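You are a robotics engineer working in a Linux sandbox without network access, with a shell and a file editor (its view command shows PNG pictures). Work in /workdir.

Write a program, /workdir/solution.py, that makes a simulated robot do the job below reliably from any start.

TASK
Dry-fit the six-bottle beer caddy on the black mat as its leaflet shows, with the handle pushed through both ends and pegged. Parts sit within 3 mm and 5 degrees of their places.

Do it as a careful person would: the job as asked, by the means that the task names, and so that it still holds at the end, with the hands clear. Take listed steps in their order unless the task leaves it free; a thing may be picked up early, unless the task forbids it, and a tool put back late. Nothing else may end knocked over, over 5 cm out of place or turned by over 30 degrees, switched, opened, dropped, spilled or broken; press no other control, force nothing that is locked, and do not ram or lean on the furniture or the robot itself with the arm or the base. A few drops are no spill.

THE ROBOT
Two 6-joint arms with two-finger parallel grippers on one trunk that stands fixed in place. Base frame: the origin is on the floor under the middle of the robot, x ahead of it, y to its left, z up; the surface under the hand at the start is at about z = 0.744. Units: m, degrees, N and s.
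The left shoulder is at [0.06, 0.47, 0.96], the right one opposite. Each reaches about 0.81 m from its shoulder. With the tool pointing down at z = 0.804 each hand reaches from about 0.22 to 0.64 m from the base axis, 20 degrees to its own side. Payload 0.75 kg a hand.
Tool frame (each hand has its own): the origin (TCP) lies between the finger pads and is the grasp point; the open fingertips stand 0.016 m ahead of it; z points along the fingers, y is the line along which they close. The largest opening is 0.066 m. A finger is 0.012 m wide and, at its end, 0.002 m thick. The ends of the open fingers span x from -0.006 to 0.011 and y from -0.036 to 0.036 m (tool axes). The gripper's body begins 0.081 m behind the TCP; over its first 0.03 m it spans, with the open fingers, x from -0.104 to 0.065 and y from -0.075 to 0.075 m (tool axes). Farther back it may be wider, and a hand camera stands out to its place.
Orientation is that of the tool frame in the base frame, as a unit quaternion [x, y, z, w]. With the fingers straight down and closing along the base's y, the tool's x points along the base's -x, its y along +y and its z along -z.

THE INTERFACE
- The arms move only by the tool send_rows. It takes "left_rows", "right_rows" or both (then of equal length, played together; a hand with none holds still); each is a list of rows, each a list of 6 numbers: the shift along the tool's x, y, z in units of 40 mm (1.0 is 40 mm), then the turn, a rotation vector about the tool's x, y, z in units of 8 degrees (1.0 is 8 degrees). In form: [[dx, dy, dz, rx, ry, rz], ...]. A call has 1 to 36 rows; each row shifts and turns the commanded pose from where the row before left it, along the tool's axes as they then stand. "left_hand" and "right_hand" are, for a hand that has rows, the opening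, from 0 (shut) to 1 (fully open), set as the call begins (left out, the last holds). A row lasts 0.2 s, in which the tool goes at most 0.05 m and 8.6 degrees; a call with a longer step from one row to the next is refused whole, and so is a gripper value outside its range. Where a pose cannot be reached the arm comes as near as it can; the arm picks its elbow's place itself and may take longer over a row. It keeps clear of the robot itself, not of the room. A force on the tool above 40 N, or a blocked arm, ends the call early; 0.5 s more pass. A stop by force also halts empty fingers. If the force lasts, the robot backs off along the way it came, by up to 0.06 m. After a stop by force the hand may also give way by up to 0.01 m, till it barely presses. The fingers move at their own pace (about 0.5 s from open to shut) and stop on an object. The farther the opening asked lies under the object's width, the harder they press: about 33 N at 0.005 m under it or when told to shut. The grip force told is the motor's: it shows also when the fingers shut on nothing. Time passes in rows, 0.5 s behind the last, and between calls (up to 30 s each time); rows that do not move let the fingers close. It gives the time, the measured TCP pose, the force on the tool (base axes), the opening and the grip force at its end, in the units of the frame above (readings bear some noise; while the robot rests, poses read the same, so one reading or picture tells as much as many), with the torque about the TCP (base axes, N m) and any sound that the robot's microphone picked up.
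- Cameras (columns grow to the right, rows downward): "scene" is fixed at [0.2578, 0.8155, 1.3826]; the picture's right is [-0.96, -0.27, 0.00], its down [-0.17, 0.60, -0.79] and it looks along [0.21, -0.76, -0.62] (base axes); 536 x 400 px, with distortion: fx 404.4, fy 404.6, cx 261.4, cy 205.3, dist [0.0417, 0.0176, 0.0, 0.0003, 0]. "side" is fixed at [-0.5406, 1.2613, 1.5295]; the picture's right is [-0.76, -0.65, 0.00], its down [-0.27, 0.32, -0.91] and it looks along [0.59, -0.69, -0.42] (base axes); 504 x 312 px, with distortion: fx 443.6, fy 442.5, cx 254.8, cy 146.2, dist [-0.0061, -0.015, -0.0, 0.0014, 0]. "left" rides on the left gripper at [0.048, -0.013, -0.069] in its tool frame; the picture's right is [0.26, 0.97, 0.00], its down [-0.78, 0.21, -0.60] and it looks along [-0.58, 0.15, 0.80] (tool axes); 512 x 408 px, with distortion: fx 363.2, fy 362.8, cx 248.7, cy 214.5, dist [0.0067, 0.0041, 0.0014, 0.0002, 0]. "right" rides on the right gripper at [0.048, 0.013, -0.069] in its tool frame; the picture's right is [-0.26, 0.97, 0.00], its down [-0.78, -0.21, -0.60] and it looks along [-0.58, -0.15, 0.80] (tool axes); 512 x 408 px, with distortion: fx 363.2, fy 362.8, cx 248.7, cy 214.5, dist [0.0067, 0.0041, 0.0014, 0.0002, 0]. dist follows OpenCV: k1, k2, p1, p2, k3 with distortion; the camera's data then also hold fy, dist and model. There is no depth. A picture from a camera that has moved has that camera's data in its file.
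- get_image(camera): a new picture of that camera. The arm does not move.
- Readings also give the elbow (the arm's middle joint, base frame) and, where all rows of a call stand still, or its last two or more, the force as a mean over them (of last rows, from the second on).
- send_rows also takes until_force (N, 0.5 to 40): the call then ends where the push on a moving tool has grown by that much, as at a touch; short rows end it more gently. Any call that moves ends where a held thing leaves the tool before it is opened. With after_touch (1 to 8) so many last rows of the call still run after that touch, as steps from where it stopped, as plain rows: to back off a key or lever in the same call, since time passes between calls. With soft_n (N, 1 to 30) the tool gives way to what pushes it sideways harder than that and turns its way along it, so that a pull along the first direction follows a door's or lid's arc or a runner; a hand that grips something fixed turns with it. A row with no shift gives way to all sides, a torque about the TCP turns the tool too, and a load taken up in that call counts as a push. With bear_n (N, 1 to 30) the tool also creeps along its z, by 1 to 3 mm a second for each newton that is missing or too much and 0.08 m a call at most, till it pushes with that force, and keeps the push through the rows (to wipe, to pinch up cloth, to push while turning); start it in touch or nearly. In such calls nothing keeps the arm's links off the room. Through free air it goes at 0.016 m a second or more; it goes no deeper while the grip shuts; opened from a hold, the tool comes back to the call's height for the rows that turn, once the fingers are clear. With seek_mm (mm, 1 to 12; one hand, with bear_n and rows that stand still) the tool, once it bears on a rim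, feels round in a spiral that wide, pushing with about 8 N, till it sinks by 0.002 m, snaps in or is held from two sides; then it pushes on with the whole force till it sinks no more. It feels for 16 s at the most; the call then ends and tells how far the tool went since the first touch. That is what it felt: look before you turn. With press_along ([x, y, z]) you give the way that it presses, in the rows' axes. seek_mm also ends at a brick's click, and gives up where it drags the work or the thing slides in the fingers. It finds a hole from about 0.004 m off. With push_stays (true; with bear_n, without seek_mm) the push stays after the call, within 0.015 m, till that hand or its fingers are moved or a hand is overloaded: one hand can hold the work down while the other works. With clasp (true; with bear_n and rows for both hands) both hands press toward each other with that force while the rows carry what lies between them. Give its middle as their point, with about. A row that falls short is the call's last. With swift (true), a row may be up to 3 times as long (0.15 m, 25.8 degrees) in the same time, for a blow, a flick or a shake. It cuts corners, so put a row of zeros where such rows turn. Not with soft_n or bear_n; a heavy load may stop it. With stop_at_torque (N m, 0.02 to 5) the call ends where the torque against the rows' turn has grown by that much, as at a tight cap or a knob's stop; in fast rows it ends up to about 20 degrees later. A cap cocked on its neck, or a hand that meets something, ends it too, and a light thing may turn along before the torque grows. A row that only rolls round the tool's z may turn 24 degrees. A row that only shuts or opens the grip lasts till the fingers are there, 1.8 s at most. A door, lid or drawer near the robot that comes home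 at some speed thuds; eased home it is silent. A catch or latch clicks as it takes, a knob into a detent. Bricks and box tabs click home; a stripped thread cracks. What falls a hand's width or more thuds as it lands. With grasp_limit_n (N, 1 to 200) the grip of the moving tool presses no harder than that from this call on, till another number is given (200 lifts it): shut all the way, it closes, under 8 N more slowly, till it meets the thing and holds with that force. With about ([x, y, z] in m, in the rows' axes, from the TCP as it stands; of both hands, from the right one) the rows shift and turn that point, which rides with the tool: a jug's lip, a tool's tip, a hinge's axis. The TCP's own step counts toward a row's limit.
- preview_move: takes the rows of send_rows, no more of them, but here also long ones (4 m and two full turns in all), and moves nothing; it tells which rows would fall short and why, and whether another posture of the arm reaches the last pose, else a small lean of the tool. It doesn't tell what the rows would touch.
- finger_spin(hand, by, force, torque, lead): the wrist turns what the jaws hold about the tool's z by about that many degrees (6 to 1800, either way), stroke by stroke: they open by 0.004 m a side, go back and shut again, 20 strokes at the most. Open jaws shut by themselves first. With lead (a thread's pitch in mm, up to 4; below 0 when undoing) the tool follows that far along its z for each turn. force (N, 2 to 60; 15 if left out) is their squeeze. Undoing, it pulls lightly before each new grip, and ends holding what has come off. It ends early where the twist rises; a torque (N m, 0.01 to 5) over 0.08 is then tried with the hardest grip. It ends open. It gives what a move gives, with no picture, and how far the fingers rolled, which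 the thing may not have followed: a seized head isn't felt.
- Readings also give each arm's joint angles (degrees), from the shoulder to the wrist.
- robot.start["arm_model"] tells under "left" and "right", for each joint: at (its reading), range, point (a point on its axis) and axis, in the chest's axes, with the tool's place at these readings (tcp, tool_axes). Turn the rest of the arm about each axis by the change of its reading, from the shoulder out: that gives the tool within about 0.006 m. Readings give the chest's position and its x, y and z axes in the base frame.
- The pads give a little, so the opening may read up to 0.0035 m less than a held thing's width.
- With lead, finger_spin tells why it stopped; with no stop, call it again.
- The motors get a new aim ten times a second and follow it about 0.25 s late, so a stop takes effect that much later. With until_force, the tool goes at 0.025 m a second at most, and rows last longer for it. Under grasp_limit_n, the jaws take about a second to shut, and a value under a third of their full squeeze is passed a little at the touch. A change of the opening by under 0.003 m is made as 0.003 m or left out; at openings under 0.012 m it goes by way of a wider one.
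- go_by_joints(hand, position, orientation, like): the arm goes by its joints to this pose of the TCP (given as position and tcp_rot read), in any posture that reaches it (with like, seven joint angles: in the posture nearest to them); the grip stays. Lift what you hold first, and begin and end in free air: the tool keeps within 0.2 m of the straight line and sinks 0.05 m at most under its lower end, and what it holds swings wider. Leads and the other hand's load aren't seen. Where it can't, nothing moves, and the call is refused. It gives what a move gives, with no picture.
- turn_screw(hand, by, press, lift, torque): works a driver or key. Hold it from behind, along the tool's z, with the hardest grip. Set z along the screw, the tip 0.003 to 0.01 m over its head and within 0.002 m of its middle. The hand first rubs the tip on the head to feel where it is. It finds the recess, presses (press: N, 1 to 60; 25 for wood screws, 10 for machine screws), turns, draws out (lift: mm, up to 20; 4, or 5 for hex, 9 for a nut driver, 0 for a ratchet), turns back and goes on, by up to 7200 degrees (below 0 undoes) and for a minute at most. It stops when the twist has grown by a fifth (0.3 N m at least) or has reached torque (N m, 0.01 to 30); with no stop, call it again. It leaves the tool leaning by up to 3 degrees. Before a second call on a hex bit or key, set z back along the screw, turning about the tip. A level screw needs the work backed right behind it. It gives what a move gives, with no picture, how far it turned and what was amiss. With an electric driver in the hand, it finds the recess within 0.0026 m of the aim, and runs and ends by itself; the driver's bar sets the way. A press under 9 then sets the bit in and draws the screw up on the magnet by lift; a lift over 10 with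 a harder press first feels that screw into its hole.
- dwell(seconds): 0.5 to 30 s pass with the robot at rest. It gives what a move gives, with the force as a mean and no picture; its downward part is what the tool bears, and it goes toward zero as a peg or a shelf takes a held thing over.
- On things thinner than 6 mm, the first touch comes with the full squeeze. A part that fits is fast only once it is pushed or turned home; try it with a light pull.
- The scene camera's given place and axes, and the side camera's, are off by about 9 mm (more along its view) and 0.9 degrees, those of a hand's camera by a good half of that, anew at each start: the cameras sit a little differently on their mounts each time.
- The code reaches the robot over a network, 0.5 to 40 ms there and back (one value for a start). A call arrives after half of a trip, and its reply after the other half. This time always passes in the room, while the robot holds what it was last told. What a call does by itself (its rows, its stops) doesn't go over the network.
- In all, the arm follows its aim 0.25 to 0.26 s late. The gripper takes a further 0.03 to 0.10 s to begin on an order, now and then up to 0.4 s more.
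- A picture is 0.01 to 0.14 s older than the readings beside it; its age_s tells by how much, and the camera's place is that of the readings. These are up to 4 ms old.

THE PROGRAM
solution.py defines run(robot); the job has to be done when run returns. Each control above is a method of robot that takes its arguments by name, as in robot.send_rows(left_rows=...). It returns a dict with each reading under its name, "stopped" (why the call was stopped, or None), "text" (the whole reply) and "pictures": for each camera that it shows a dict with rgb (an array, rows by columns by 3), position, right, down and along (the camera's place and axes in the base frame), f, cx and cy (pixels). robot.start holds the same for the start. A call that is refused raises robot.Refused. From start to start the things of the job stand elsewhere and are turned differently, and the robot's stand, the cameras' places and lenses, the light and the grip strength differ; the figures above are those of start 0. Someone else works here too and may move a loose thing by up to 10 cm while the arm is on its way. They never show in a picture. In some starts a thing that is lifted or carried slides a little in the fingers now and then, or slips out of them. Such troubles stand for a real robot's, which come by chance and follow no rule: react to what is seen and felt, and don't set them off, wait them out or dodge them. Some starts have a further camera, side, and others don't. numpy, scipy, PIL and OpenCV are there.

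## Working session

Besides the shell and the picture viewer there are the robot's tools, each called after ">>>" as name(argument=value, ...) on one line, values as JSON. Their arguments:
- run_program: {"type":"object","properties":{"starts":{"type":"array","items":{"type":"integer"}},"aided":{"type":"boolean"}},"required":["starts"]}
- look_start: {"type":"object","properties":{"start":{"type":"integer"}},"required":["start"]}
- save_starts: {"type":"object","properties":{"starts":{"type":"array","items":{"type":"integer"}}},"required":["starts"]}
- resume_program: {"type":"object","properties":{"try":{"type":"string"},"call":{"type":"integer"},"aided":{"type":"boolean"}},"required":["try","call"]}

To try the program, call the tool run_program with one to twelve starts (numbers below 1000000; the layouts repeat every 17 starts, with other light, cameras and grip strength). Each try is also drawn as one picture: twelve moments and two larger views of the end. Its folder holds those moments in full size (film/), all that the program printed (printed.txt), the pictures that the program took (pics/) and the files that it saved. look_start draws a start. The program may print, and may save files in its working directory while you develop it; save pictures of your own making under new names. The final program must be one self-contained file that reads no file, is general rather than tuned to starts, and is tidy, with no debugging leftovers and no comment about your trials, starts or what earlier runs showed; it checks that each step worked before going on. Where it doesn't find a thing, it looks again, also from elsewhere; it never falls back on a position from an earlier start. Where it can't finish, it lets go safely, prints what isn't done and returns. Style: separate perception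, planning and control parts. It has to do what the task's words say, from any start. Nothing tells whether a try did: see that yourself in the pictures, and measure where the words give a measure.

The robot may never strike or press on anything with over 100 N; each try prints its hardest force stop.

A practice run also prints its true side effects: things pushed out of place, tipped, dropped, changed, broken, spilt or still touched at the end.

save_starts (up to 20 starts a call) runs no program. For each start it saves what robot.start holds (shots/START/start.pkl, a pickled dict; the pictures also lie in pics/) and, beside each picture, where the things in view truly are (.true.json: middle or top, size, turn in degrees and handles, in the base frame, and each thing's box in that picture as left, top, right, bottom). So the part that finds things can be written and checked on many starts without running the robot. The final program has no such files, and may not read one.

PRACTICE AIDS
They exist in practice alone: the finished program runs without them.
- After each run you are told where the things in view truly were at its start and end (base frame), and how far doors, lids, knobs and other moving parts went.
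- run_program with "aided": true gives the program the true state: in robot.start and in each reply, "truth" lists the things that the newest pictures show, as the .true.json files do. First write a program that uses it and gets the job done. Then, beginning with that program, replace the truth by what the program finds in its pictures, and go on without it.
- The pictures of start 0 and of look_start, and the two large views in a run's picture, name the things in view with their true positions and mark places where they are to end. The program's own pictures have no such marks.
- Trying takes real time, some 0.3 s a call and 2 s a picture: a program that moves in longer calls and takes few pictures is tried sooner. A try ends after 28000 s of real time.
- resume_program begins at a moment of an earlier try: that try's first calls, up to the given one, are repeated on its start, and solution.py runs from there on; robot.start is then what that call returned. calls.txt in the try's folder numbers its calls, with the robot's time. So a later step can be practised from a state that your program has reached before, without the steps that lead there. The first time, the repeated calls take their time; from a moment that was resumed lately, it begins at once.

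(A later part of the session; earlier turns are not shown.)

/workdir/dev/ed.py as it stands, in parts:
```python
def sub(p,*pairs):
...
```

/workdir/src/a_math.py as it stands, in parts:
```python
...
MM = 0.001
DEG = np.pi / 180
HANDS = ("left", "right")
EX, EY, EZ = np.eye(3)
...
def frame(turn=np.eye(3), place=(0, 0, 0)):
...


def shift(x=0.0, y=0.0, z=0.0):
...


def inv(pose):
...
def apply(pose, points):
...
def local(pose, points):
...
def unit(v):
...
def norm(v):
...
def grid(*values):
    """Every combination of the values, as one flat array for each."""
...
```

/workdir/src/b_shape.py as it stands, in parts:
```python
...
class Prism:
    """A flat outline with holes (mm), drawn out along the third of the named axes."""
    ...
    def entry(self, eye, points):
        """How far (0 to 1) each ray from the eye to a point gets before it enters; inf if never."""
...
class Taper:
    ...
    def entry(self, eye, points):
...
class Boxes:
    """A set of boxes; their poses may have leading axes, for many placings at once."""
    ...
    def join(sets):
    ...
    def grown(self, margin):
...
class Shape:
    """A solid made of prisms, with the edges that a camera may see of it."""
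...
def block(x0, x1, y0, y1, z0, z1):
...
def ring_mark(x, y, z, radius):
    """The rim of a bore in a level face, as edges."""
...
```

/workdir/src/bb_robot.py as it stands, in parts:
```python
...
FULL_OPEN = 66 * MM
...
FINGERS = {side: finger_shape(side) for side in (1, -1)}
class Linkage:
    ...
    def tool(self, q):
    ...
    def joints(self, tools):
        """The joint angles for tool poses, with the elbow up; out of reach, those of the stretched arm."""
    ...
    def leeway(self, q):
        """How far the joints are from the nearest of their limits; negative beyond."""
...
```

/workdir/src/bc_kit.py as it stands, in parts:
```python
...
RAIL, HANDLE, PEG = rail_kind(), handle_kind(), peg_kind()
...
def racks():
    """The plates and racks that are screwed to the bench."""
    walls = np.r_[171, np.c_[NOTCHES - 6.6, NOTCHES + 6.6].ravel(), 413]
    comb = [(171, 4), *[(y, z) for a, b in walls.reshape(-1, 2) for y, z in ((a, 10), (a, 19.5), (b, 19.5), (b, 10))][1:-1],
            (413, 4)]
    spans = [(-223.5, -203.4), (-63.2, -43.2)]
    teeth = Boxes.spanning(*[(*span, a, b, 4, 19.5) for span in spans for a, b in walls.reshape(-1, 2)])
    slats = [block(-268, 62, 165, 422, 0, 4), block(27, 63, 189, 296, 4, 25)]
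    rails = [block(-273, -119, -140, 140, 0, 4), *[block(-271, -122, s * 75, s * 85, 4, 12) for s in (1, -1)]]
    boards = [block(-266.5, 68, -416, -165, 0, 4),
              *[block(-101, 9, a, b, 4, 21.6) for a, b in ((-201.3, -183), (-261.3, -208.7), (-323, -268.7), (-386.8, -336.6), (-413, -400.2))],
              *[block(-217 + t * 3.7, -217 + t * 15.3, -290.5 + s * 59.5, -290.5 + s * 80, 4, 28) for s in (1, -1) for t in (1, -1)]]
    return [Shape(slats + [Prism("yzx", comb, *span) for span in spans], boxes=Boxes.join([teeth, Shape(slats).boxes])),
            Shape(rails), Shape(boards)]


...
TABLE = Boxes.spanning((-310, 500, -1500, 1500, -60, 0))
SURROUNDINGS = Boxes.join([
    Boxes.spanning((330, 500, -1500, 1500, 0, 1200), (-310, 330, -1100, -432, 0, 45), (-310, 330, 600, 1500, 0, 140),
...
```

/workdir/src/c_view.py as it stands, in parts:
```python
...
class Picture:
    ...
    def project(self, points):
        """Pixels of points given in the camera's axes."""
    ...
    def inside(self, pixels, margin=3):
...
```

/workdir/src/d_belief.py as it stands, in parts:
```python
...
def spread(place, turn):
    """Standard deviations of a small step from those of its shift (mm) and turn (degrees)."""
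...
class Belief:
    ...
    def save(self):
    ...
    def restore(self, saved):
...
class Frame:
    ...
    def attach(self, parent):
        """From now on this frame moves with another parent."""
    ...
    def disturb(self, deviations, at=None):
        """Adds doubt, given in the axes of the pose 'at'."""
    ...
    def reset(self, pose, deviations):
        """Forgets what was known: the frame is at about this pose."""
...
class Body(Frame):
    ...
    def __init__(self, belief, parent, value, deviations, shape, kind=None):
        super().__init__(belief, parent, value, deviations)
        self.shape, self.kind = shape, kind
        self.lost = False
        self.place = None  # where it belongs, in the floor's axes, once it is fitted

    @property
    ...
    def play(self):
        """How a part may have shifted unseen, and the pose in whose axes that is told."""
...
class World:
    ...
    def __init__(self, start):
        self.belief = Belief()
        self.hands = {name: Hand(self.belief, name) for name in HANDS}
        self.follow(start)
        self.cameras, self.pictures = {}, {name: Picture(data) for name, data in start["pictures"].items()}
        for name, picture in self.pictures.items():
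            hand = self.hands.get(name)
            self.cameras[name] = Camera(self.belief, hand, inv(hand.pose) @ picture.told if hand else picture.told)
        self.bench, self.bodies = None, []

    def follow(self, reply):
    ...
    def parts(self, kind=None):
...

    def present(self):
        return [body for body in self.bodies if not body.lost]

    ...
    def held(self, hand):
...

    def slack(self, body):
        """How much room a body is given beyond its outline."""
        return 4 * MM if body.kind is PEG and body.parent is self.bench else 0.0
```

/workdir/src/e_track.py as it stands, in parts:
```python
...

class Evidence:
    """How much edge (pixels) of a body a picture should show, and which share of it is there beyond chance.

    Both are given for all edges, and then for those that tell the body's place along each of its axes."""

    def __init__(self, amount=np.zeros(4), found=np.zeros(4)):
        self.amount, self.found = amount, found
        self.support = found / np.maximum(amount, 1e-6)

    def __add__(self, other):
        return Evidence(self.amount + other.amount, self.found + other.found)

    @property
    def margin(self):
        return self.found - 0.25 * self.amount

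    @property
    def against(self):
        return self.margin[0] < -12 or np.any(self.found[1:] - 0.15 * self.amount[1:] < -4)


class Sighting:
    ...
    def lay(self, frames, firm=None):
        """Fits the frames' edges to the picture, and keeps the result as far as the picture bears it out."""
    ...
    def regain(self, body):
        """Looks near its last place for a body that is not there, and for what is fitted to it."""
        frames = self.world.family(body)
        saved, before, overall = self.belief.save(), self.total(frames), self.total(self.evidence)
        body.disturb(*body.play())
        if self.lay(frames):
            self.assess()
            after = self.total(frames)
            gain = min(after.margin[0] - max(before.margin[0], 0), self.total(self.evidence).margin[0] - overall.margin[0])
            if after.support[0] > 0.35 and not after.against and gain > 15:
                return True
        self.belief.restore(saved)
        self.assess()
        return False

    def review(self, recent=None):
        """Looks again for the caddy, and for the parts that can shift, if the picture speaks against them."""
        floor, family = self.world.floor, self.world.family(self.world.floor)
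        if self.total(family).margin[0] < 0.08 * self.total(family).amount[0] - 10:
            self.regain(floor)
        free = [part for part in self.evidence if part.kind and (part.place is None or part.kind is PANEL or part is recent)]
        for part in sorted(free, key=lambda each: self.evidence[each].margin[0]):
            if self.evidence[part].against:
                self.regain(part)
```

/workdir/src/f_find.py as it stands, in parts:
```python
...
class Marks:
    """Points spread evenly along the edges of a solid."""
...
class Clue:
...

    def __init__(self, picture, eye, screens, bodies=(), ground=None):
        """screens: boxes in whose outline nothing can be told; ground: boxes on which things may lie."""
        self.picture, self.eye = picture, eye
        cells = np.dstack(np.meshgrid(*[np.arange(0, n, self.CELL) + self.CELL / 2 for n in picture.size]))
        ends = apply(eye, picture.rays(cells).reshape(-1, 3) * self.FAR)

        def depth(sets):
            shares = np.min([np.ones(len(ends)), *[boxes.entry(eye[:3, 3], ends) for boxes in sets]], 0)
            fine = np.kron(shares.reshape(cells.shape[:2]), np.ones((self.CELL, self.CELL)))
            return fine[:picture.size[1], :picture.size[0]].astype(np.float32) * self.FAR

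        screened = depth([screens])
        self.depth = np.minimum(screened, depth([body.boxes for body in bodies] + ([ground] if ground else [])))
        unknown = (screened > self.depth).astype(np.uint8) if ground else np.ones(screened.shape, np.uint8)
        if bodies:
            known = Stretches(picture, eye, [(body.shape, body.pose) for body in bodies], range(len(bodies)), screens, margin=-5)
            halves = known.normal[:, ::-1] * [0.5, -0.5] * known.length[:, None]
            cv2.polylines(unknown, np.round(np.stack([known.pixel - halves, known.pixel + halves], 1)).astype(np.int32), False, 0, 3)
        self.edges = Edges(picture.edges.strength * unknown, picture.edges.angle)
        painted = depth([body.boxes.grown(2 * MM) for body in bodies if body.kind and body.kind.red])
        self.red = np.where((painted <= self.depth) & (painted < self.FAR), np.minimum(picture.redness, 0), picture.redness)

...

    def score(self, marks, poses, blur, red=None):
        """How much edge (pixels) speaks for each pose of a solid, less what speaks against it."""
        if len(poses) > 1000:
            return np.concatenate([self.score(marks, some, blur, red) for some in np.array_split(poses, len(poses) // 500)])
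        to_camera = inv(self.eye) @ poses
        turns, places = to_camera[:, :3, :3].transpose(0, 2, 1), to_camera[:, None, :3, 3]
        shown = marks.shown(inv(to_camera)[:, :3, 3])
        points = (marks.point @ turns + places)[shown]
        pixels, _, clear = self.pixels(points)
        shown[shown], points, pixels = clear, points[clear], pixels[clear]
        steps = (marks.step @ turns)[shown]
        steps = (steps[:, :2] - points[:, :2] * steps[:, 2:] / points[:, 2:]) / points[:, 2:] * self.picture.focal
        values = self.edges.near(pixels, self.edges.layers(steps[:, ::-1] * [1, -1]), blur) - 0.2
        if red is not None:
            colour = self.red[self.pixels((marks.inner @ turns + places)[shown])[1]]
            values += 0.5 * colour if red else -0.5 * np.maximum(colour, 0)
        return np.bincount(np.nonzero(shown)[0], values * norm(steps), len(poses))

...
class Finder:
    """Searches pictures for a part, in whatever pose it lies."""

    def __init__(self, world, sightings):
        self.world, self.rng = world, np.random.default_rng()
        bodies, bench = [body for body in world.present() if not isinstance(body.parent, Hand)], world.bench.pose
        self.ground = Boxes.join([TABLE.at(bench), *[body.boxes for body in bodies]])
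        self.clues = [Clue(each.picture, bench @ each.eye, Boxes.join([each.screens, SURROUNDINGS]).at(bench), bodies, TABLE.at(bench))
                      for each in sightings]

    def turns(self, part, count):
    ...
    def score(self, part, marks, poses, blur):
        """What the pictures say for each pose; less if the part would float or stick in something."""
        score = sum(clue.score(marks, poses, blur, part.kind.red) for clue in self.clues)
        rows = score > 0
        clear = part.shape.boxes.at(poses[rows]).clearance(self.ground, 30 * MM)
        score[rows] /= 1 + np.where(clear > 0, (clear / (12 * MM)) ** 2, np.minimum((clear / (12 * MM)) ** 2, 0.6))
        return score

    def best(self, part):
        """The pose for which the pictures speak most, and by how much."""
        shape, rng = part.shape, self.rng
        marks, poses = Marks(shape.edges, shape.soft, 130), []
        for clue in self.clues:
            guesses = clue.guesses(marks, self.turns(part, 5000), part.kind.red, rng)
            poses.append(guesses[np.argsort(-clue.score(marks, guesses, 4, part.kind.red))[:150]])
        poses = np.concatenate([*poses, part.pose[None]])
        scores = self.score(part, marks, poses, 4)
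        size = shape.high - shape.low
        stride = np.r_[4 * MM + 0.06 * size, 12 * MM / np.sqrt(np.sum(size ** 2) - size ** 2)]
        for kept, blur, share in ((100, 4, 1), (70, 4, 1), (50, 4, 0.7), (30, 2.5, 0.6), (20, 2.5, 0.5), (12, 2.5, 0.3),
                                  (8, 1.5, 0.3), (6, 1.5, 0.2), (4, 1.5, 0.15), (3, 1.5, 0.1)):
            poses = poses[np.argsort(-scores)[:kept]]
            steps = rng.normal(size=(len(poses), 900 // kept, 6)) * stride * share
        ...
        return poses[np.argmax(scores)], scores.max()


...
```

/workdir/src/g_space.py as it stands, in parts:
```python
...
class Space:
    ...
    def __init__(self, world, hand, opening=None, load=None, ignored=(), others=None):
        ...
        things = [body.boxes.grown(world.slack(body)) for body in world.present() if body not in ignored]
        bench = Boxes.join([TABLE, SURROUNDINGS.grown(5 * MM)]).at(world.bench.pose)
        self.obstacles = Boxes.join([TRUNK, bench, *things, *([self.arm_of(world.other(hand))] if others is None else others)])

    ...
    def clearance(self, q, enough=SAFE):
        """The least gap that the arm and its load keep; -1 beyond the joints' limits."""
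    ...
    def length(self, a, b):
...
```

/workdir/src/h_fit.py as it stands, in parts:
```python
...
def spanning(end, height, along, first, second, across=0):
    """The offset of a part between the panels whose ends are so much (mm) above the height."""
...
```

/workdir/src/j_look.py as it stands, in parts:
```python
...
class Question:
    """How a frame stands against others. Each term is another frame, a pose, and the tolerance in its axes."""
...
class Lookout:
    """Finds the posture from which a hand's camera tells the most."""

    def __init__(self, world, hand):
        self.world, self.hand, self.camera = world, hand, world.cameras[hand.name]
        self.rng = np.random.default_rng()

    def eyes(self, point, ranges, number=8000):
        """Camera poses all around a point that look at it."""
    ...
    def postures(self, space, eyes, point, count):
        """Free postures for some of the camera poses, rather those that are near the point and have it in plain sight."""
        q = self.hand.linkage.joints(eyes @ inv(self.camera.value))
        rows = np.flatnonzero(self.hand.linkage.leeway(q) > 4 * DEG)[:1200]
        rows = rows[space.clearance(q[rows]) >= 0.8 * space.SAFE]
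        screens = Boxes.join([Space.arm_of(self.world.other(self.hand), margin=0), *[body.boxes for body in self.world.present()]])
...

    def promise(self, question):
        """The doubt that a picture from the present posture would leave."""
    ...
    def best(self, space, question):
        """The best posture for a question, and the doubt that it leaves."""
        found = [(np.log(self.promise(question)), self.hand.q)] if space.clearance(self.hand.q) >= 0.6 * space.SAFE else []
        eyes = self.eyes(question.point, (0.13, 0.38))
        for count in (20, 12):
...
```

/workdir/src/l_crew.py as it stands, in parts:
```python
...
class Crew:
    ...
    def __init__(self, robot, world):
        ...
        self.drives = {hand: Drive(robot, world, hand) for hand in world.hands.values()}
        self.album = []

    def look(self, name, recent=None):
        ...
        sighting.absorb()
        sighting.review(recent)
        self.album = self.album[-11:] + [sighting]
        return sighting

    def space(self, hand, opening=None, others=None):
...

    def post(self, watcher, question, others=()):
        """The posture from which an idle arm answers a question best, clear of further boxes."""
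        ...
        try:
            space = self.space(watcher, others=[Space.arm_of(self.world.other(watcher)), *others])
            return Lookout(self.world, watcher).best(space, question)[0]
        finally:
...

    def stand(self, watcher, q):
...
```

View /workdir/v/a.jpg

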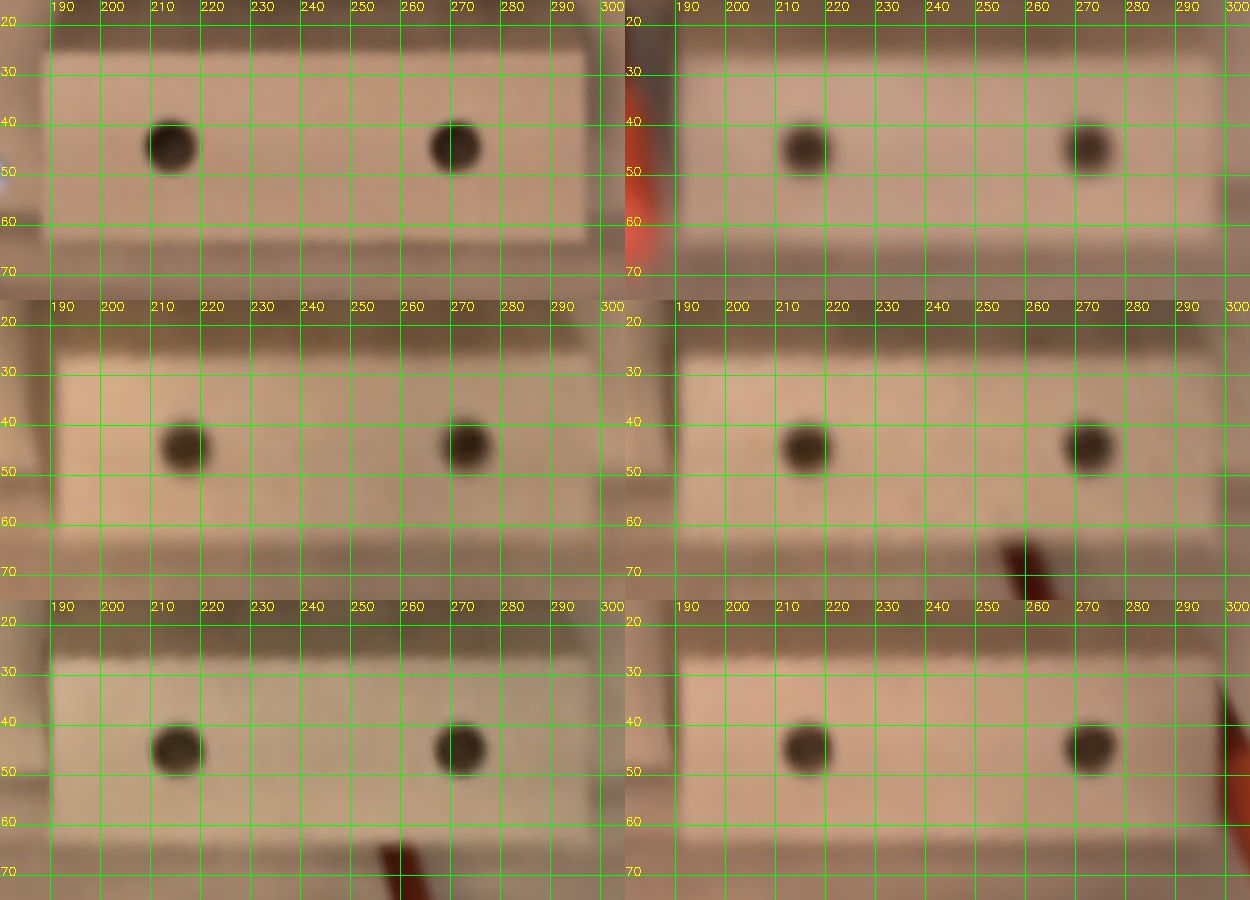

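```bash
cd /workdir; python3 - <<'E'
exec(open('/workdir/dev/ed.py').read())
sub('src/bc_kit.py',"block(27, 63, 189, 296, 4, 25)]","block(26.3, 63, 190.3, 297.7, 4, 25)]",
"""    return [Shape(slats + [Prism("yzx", comb, *span) for span in spans], boxes=""","""    holes = [ring_mark(44.6, y, 25, 5) for y in (216, 272.2)]
    return [Shape(slats + [Prism("yzx", comb, *span) for span in spans], holes, boxes=""",
"""SURROUNDINGS = Boxes""","""TABLE_TOP = Shape([block(-307, 330, -1500, 1500, -40, 0)])
STRAYS = Boxes.spanning((-310, 330, -432, 600, 0, 65))  # where a part may lie while it is not known where
SURROUNDINGS = Boxes""")
sub('src/d_belief.py','''        self.lost = False
''','''        self.lost = False
        self.trust = 0.0  # how much edge (pixels) has lately spoken for its pose, less what has spoken against it
''','''        self.bench, self.bodies = None, []
''','''        self.bench, self.bodies, self.searching = None, [], False
''','''    def present(self):''','''    def loose(self, kind=None):
        return [part for part in self.parts(kind) if part.place is None and part.parent is self.bench]

    def lose(self, part):
        part.attach(self.bench)
        part.lost, part.place, part.trust = True, np.eye(4) if part is self.floor else None, 0.0

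    def present(self):''','''    def slack(self, body):''','''    def idle(self):
        return [hand for hand in self.hands.values() if not self.held(hand)]

    def overlap(self, body):
        """How deep a body would stick in the other parts."""
        others = [part.boxes for part in self.present() if part.kind and body not in (part, part.parent) and part is not body.parent]
        return -float(body.boxes.clearance(Boxes.join(others), 0))

    def slack(self, body):''')
sub('src/g_space.py','''Boxes.join([TABLE, SURROUNDINGS.grown(5 * MM)])''','''Boxes.join([TABLE, SURROUNDINGS.grown(5 * MM), *[STRAYS] * world.searching])''')
sub('src/e_track.py','''        body.disturb(*body.play())
        if self.lay(frames):''','''        body.disturb(*body.play())
        if self.lay(frames) and (body.place is not None or body.parent is not self.world.bench or self.world.overlap(body) < 4 * MM):''',
'''                self.regain(part)
''','''                self.regain(part)
        for body, evidence in self.evidence.items():
            body.trust = np.clip(body.trust + evidence.margin[0], -SURE, 3 * SURE)
''','''class Evidence:''','''SURE = 30  # the trust that a body needs


class Evidence:''')
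# ---- finder
sub('src/f_find.py','''[(body.shape, body.pose) for body in bodies], range(len(bodies)), screens, margin=-5)''','''solids, range(len(solids)), screens, margin=-5)''',
'''screens, bodies=(), ground=None):
        """screens: boxes in whose outline nothing can be told; ground: boxes on which things may lie."""''','''screens, bodies=(), table=None):
        """screens: boxes in whose outline nothing can be told; table: the pose of the table, if it is known."""''',
'''        screened = depth([screens])
        self.depth = np.minimum(screened, depth([body.boxes for body in bodies] + ([ground] if ground else [])))
        unknown = (screened > self.depth).astype(np.uint8) if ground else np.ones(screened.shape, np.uint8)
        if bodies:
''','''        solids = [(body.shape, body.pose) for body in bodies] + ([] if table is None else [(TABLE_TOP, table)])
        screened = depth([screens])
        self.depth = np.minimum(screened, depth([shape.boxes.at(pose) for shape, pose in solids]))
        unknown = ((screened > self.depth) | (screened == self.FAR)).astype(np.uint8)
        if solids:
''',
'''    def score(self, marks, poses, blur, red=None):
        """How much edge (pixels) speaks for each pose of a solid, less what speaks against it."""
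        if len(poses) > 1000:
            return np.concatenate([self.score(marks, some, blur, red) for some in np.array_split(poses, len(poses) // 500)])
''','''    def score(self, marks, poses, blur, red=None):
        return np.concatenate([self.weigh(marks, some, blur, red)[0] for some in np.array_split(poses, len(poses) // 500 + 1)])

    def weigh(self, marks, poses, blur, red):
        """For each pose of a solid: how much edge (pixels) speaks for it, less what speaks against it, and how much is in sight."""
''','''        return np.bincount(np.nonzero(shown)[0], values * norm(steps), len(poses))''','''        return [np.bincount(np.nonzero(shown)[0], weights * norm(steps), len(poses)) for weights in (values, 1)]''',
'''bodies, TABLE.at(bench))
                      for each in sightings]
''','''bodies, bench)
                      for each in sightings]
        self.close = [clue for clue, each in zip(self.clues, sightings) if each.name in HANDS]
        self.refuted = refuted
''','''    def __init__(self, world, sightings):
''','''    def __init__(self, world, sightings, refuted=()):
        """refuted: places at which the part has been looked for in vain."""
''',
'''        rows = score > 0
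        clear = part.shape.boxes.at(poses[rows]).clearance(self.ground, 30 * MM)
        score[rows] /= 1 + np.where(clear > 0, (clear / (12 * MM)) ** 2, np.minimum((clear / (12 * MM)) ** 2, 0.6))
        return score
''','''        for place in self.refuted:
            score[norm(poses[:, :3, 3] - place) < 0.3 * part.shape.radius + 10 * MM] = 0
        rows, boxes = score > 0, part.shape.boxes
        core = [np.argmax(np.prod(boxes.halves, 1))]
        floating = np.maximum(boxes.at(poses[rows]).clearance(self.ground, 30 * MM), 0)
        sunk = Boxes(boxes.poses[core], boxes.halves[core]).at(poses[rows]).clearance(self.ground, 0)
        score[rows] /= 1 + (floating / (12 * MM)) ** 2 + (sunk / (8 * MM)) ** 2
        return score

    def witnesses(self, part, pose):
        """The places of the hand cameras that have seen a part plainly at a pose."""
        marks = Marks(part.shape.edges, part.shape.soft, 300)
        weighed = [(clue, *np.ravel(clue.weigh(marks, pose[None], 1.5, part.kind.red))) for clue in self.close]
        return [clue.eye[:3, 3] for clue, score, amount in weighed if score > max(0.25 * amount, 400 * part.shape.radius + 25)]
''','''    def best(self, part):
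        """The pose for which the pictures speak most, and by how much."""''','''    def best(self, part):
        """The pose for which the pictures speak most, and by how much (pixels of edge)."""''')
# ---- lookout
sub('src/j_look.py','''    def __init__(self, world, hand):
        self.world, self.hand, self.camera = world, hand, world.cameras[hand.name]
''','''    def __init__(self, world, hand, used=()):
        """used: places of cameras whose lines of sight are to be avoided."""
        self.world, self.hand, self.camera, self.used = world, hand, world.cameras[hand.name], used
''','''        rows = np.flatnonzero(self.hand.linkage.leeway(q) > 4 * DEG)[:1200]
''','''        fresh = np.all([unit(eyes[:, :3, 3] - point) @ unit(place - point) < np.cos(28 * DEG) for place in self.used], 0)
        rows = np.flatnonzero((self.hand.linkage.leeway(q) > 4 * DEG) & fresh)[:1200]
''','''        found = [(np.log(self.promise(question)), self.hand.q)] if space.clearance(self.hand.q) >= 0.6 * space.SAFE else []
''','''        may_stay = space.clearance(self.hand.q) >= 0.6 * space.SAFE and not self.used
        found = [(np.log(self.promise(question)), self.hand.q)] if may_stay else []
''')
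open('/workdir/src/j_look.py','a').write('''
    def widest(self, space, unseen):
        """The posture that shows the most of what has not been seen yet, and how much that is."""
        found = [(0, self.hand.q)]
        for point in self.rng.choice(unseen.points, 6, p=unseen.odds / unseen.odds.sum()):
            for q in self.postures(space, self.eyes(point, (0.25, 0.42), 1500), point, 5):
                shown = unseen.shown(self.world.pictures[self.hand.name], self.hand.linkage.tool(q) @ self.camera.value, self.hand, q)
                found.append((unseen.odds @ shown / (1 + 0.3 * space.length(self.hand.q, q)), q))
        return max(found, key=lambda each: each[0])


class Unseen:
    """The spots of the bench where a lost part may still be."""

    def __init__(self, world, last):
        self.world = world
        x, y = grid(np.arange(-0.3, 0.17, 0.03), np.arange(-0.43, 0.6, 0.03))
        above = apply(world.bench.pose, np.c_[x, y, np.full(len(x), 0.4)])
        self.things = Boxes.join([TABLE.at(world.bench.pose), *[body.boxes for body in world.present()]])
        drops = np.array([min(self.things.entry(point, point[None] - 0.5 * EZ)[0], 0.8) for point in above])
        self.points = above - np.outer(0.5 * drops - 10 * MM, EZ)
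        self.odds = 1 + 8 * np.exp(-0.5 * (norm((self.points - last)[:, :2]) / 0.1) ** 2)

    def shown(self, picture, eye, hand, q):
        """Which spots a hand's camera has in plain sight."""
        points = local(eye, self.points)
        screens = Boxes.join([self.things, *[FINGERS[side].boxes.at(hand.linkage.tool(q) @ shift(y=side * FULL_OPEN / 2)) for side in FINGERS]])
        near = picture.inside(picture.project(points), 15) & (points[:, 2] > 0.05) & (norm(points) < 0.55)
        near[near] = np.isinf(screens.entry(eye[:3, 3], self.points[near]))
        return near

    def strike(self, sighting):
        if sighting.name in HANDS:
            eye, hand = self.world.bench.pose @ sighting.eye, self.world.hands[sighting.name]
            q = hand.linkage.joints(eye @ inv(sighting.camera.value))
            self.odds[self.shown(sighting.picture, eye, hand, q)] *= 0.15
''')
# ---- crew
sub('src/l_crew.py','''        sighting.review(recent)
        self.album = self.album[-11:] + [sighting]
''','''        if name in HANDS:
            sighting.review(recent)
''','''        self.album = []
''','','''    def post(self, watcher, question, others=()):''','''    def post(self, watcher, question, others=(), used=()):''','Lookout(self.world, watcher).best','Lookout(self.world, watcher, used).best')
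open('/workdir/src/l_crew.py','a').write('''
    def inspect(self, part, used=()):
        """Looks closely, with an idle hand, at where a part is thought to be."""
        at = part.pose @ frame(place=part.shape.middle)
        *others, last = sorted(self.world.idle(), key=lambda hand: norm(hand.linkage.shoulder - at[:3, 3]))
        for watcher in (*others, last):
            saved, lost, part.lost = self.world.belief.save(), part.lost, False
            try:
                part.disturb(spread(4, 4))
                q = self.post(watcher, Question(self.world, part, (part.parent, at, spread(1, np.inf))), used=used)
                self.world.belief.restore(saved)
                self.stand(watcher, q)
            except Trouble:
                if watcher is last:
                    raise
                continue
            finally:
                part.lost = lost
            return self.look(watcher.name, part)


class Search:
    """Makes sure that the loose parts are where they are thought to be, and finds those that are not."""

    def __init__(self, crew, sightings=()):
        self.crew, self.world, self.sightings = crew, crew.world, list(sightings)

    def check(self, part):
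        used = []
        while not part.lost and part.trust < SURE:
            if len(used) == 2 or part.trust <= -SURE:
                self.world.lose(part)
            else:
                part.trust = max(part.trust, 0)
                self.sightings.append(self.crew.inspect(part, used))
                used.append(self.world.cameras[self.sightings[-1].name].pose[:3, 3])

    def sweep(self, unseen):
        views = [(*Lookout(self.world, hand).widest(self.crew.space(hand, FULL_OPEN), unseen), hand) for hand in self.world.idle()]
        _, q, hand = max(views, key=lambda view: view[0])
        self.crew.stand(hand, q)
        return self.crew.look(hand.name)

    def seek(self, part):
        """Follows the best guess until two cameras from different sides bear it out."""
        if all(sighting.name in HANDS for sighting in self.sightings):
            self.sightings += [self.crew.look(name) for name in self.world.cameras if name not in HANDS]
        unseen, refuted, used, best = Unseen(self.world, part.pose[:3, 3]), [], [], (0, 0, None)
        for sighting in self.sightings:
            unseen.strike(sighting)
        for _ in range(14):
            finder = Finder(self.world, self.sightings, refuted)
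            pose, score = finder.best(part)
            witnesses = finder.witnesses(part, pose)
            best = max(best, (len(witnesses), score, pose), key=lambda guess: guess[:2])
            sights = unit(np.reshape(witnesses, (-1, 3)) - pose[:3, 3])
            if np.min(sights @ sights.T, initial=1) < np.cos(15 * DEG):
                best = (2, score, pose)
                break
            if norm(pose[:3, 3] - part.pose[:3, 3]) > 0.03:
                used = []
            if score > 20 and len(used) < 3:
                part.reset(pose, spread(3, 3))
                self.sightings.append(self.crew.inspect(part, used + witnesses))
                used.append(self.world.cameras[self.sightings[-1].name].pose[:3, 3])
            else:
                refuted += [pose[:3, 3]] * (score > 20)
                self.sightings.append(self.sweep(unseen))
            unseen.strike(self.sightings[-1])
        if best[0]:
            part.reset(best[2], spread(1.5, 3 if part.kind is PEG else 1))
            part.lost, part.trust = False, SURE

    def run(self, parts):
        self.world.searching = True
        try:
            for part in parts:
                self.check(part)
            for part in sorted(parts, key=lambda each: -each.shape.radius):
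                if part.lost:
                    self.seek(part)
        finally:
            self.world.searching = False
''')
E
```

```text
(no output)
```

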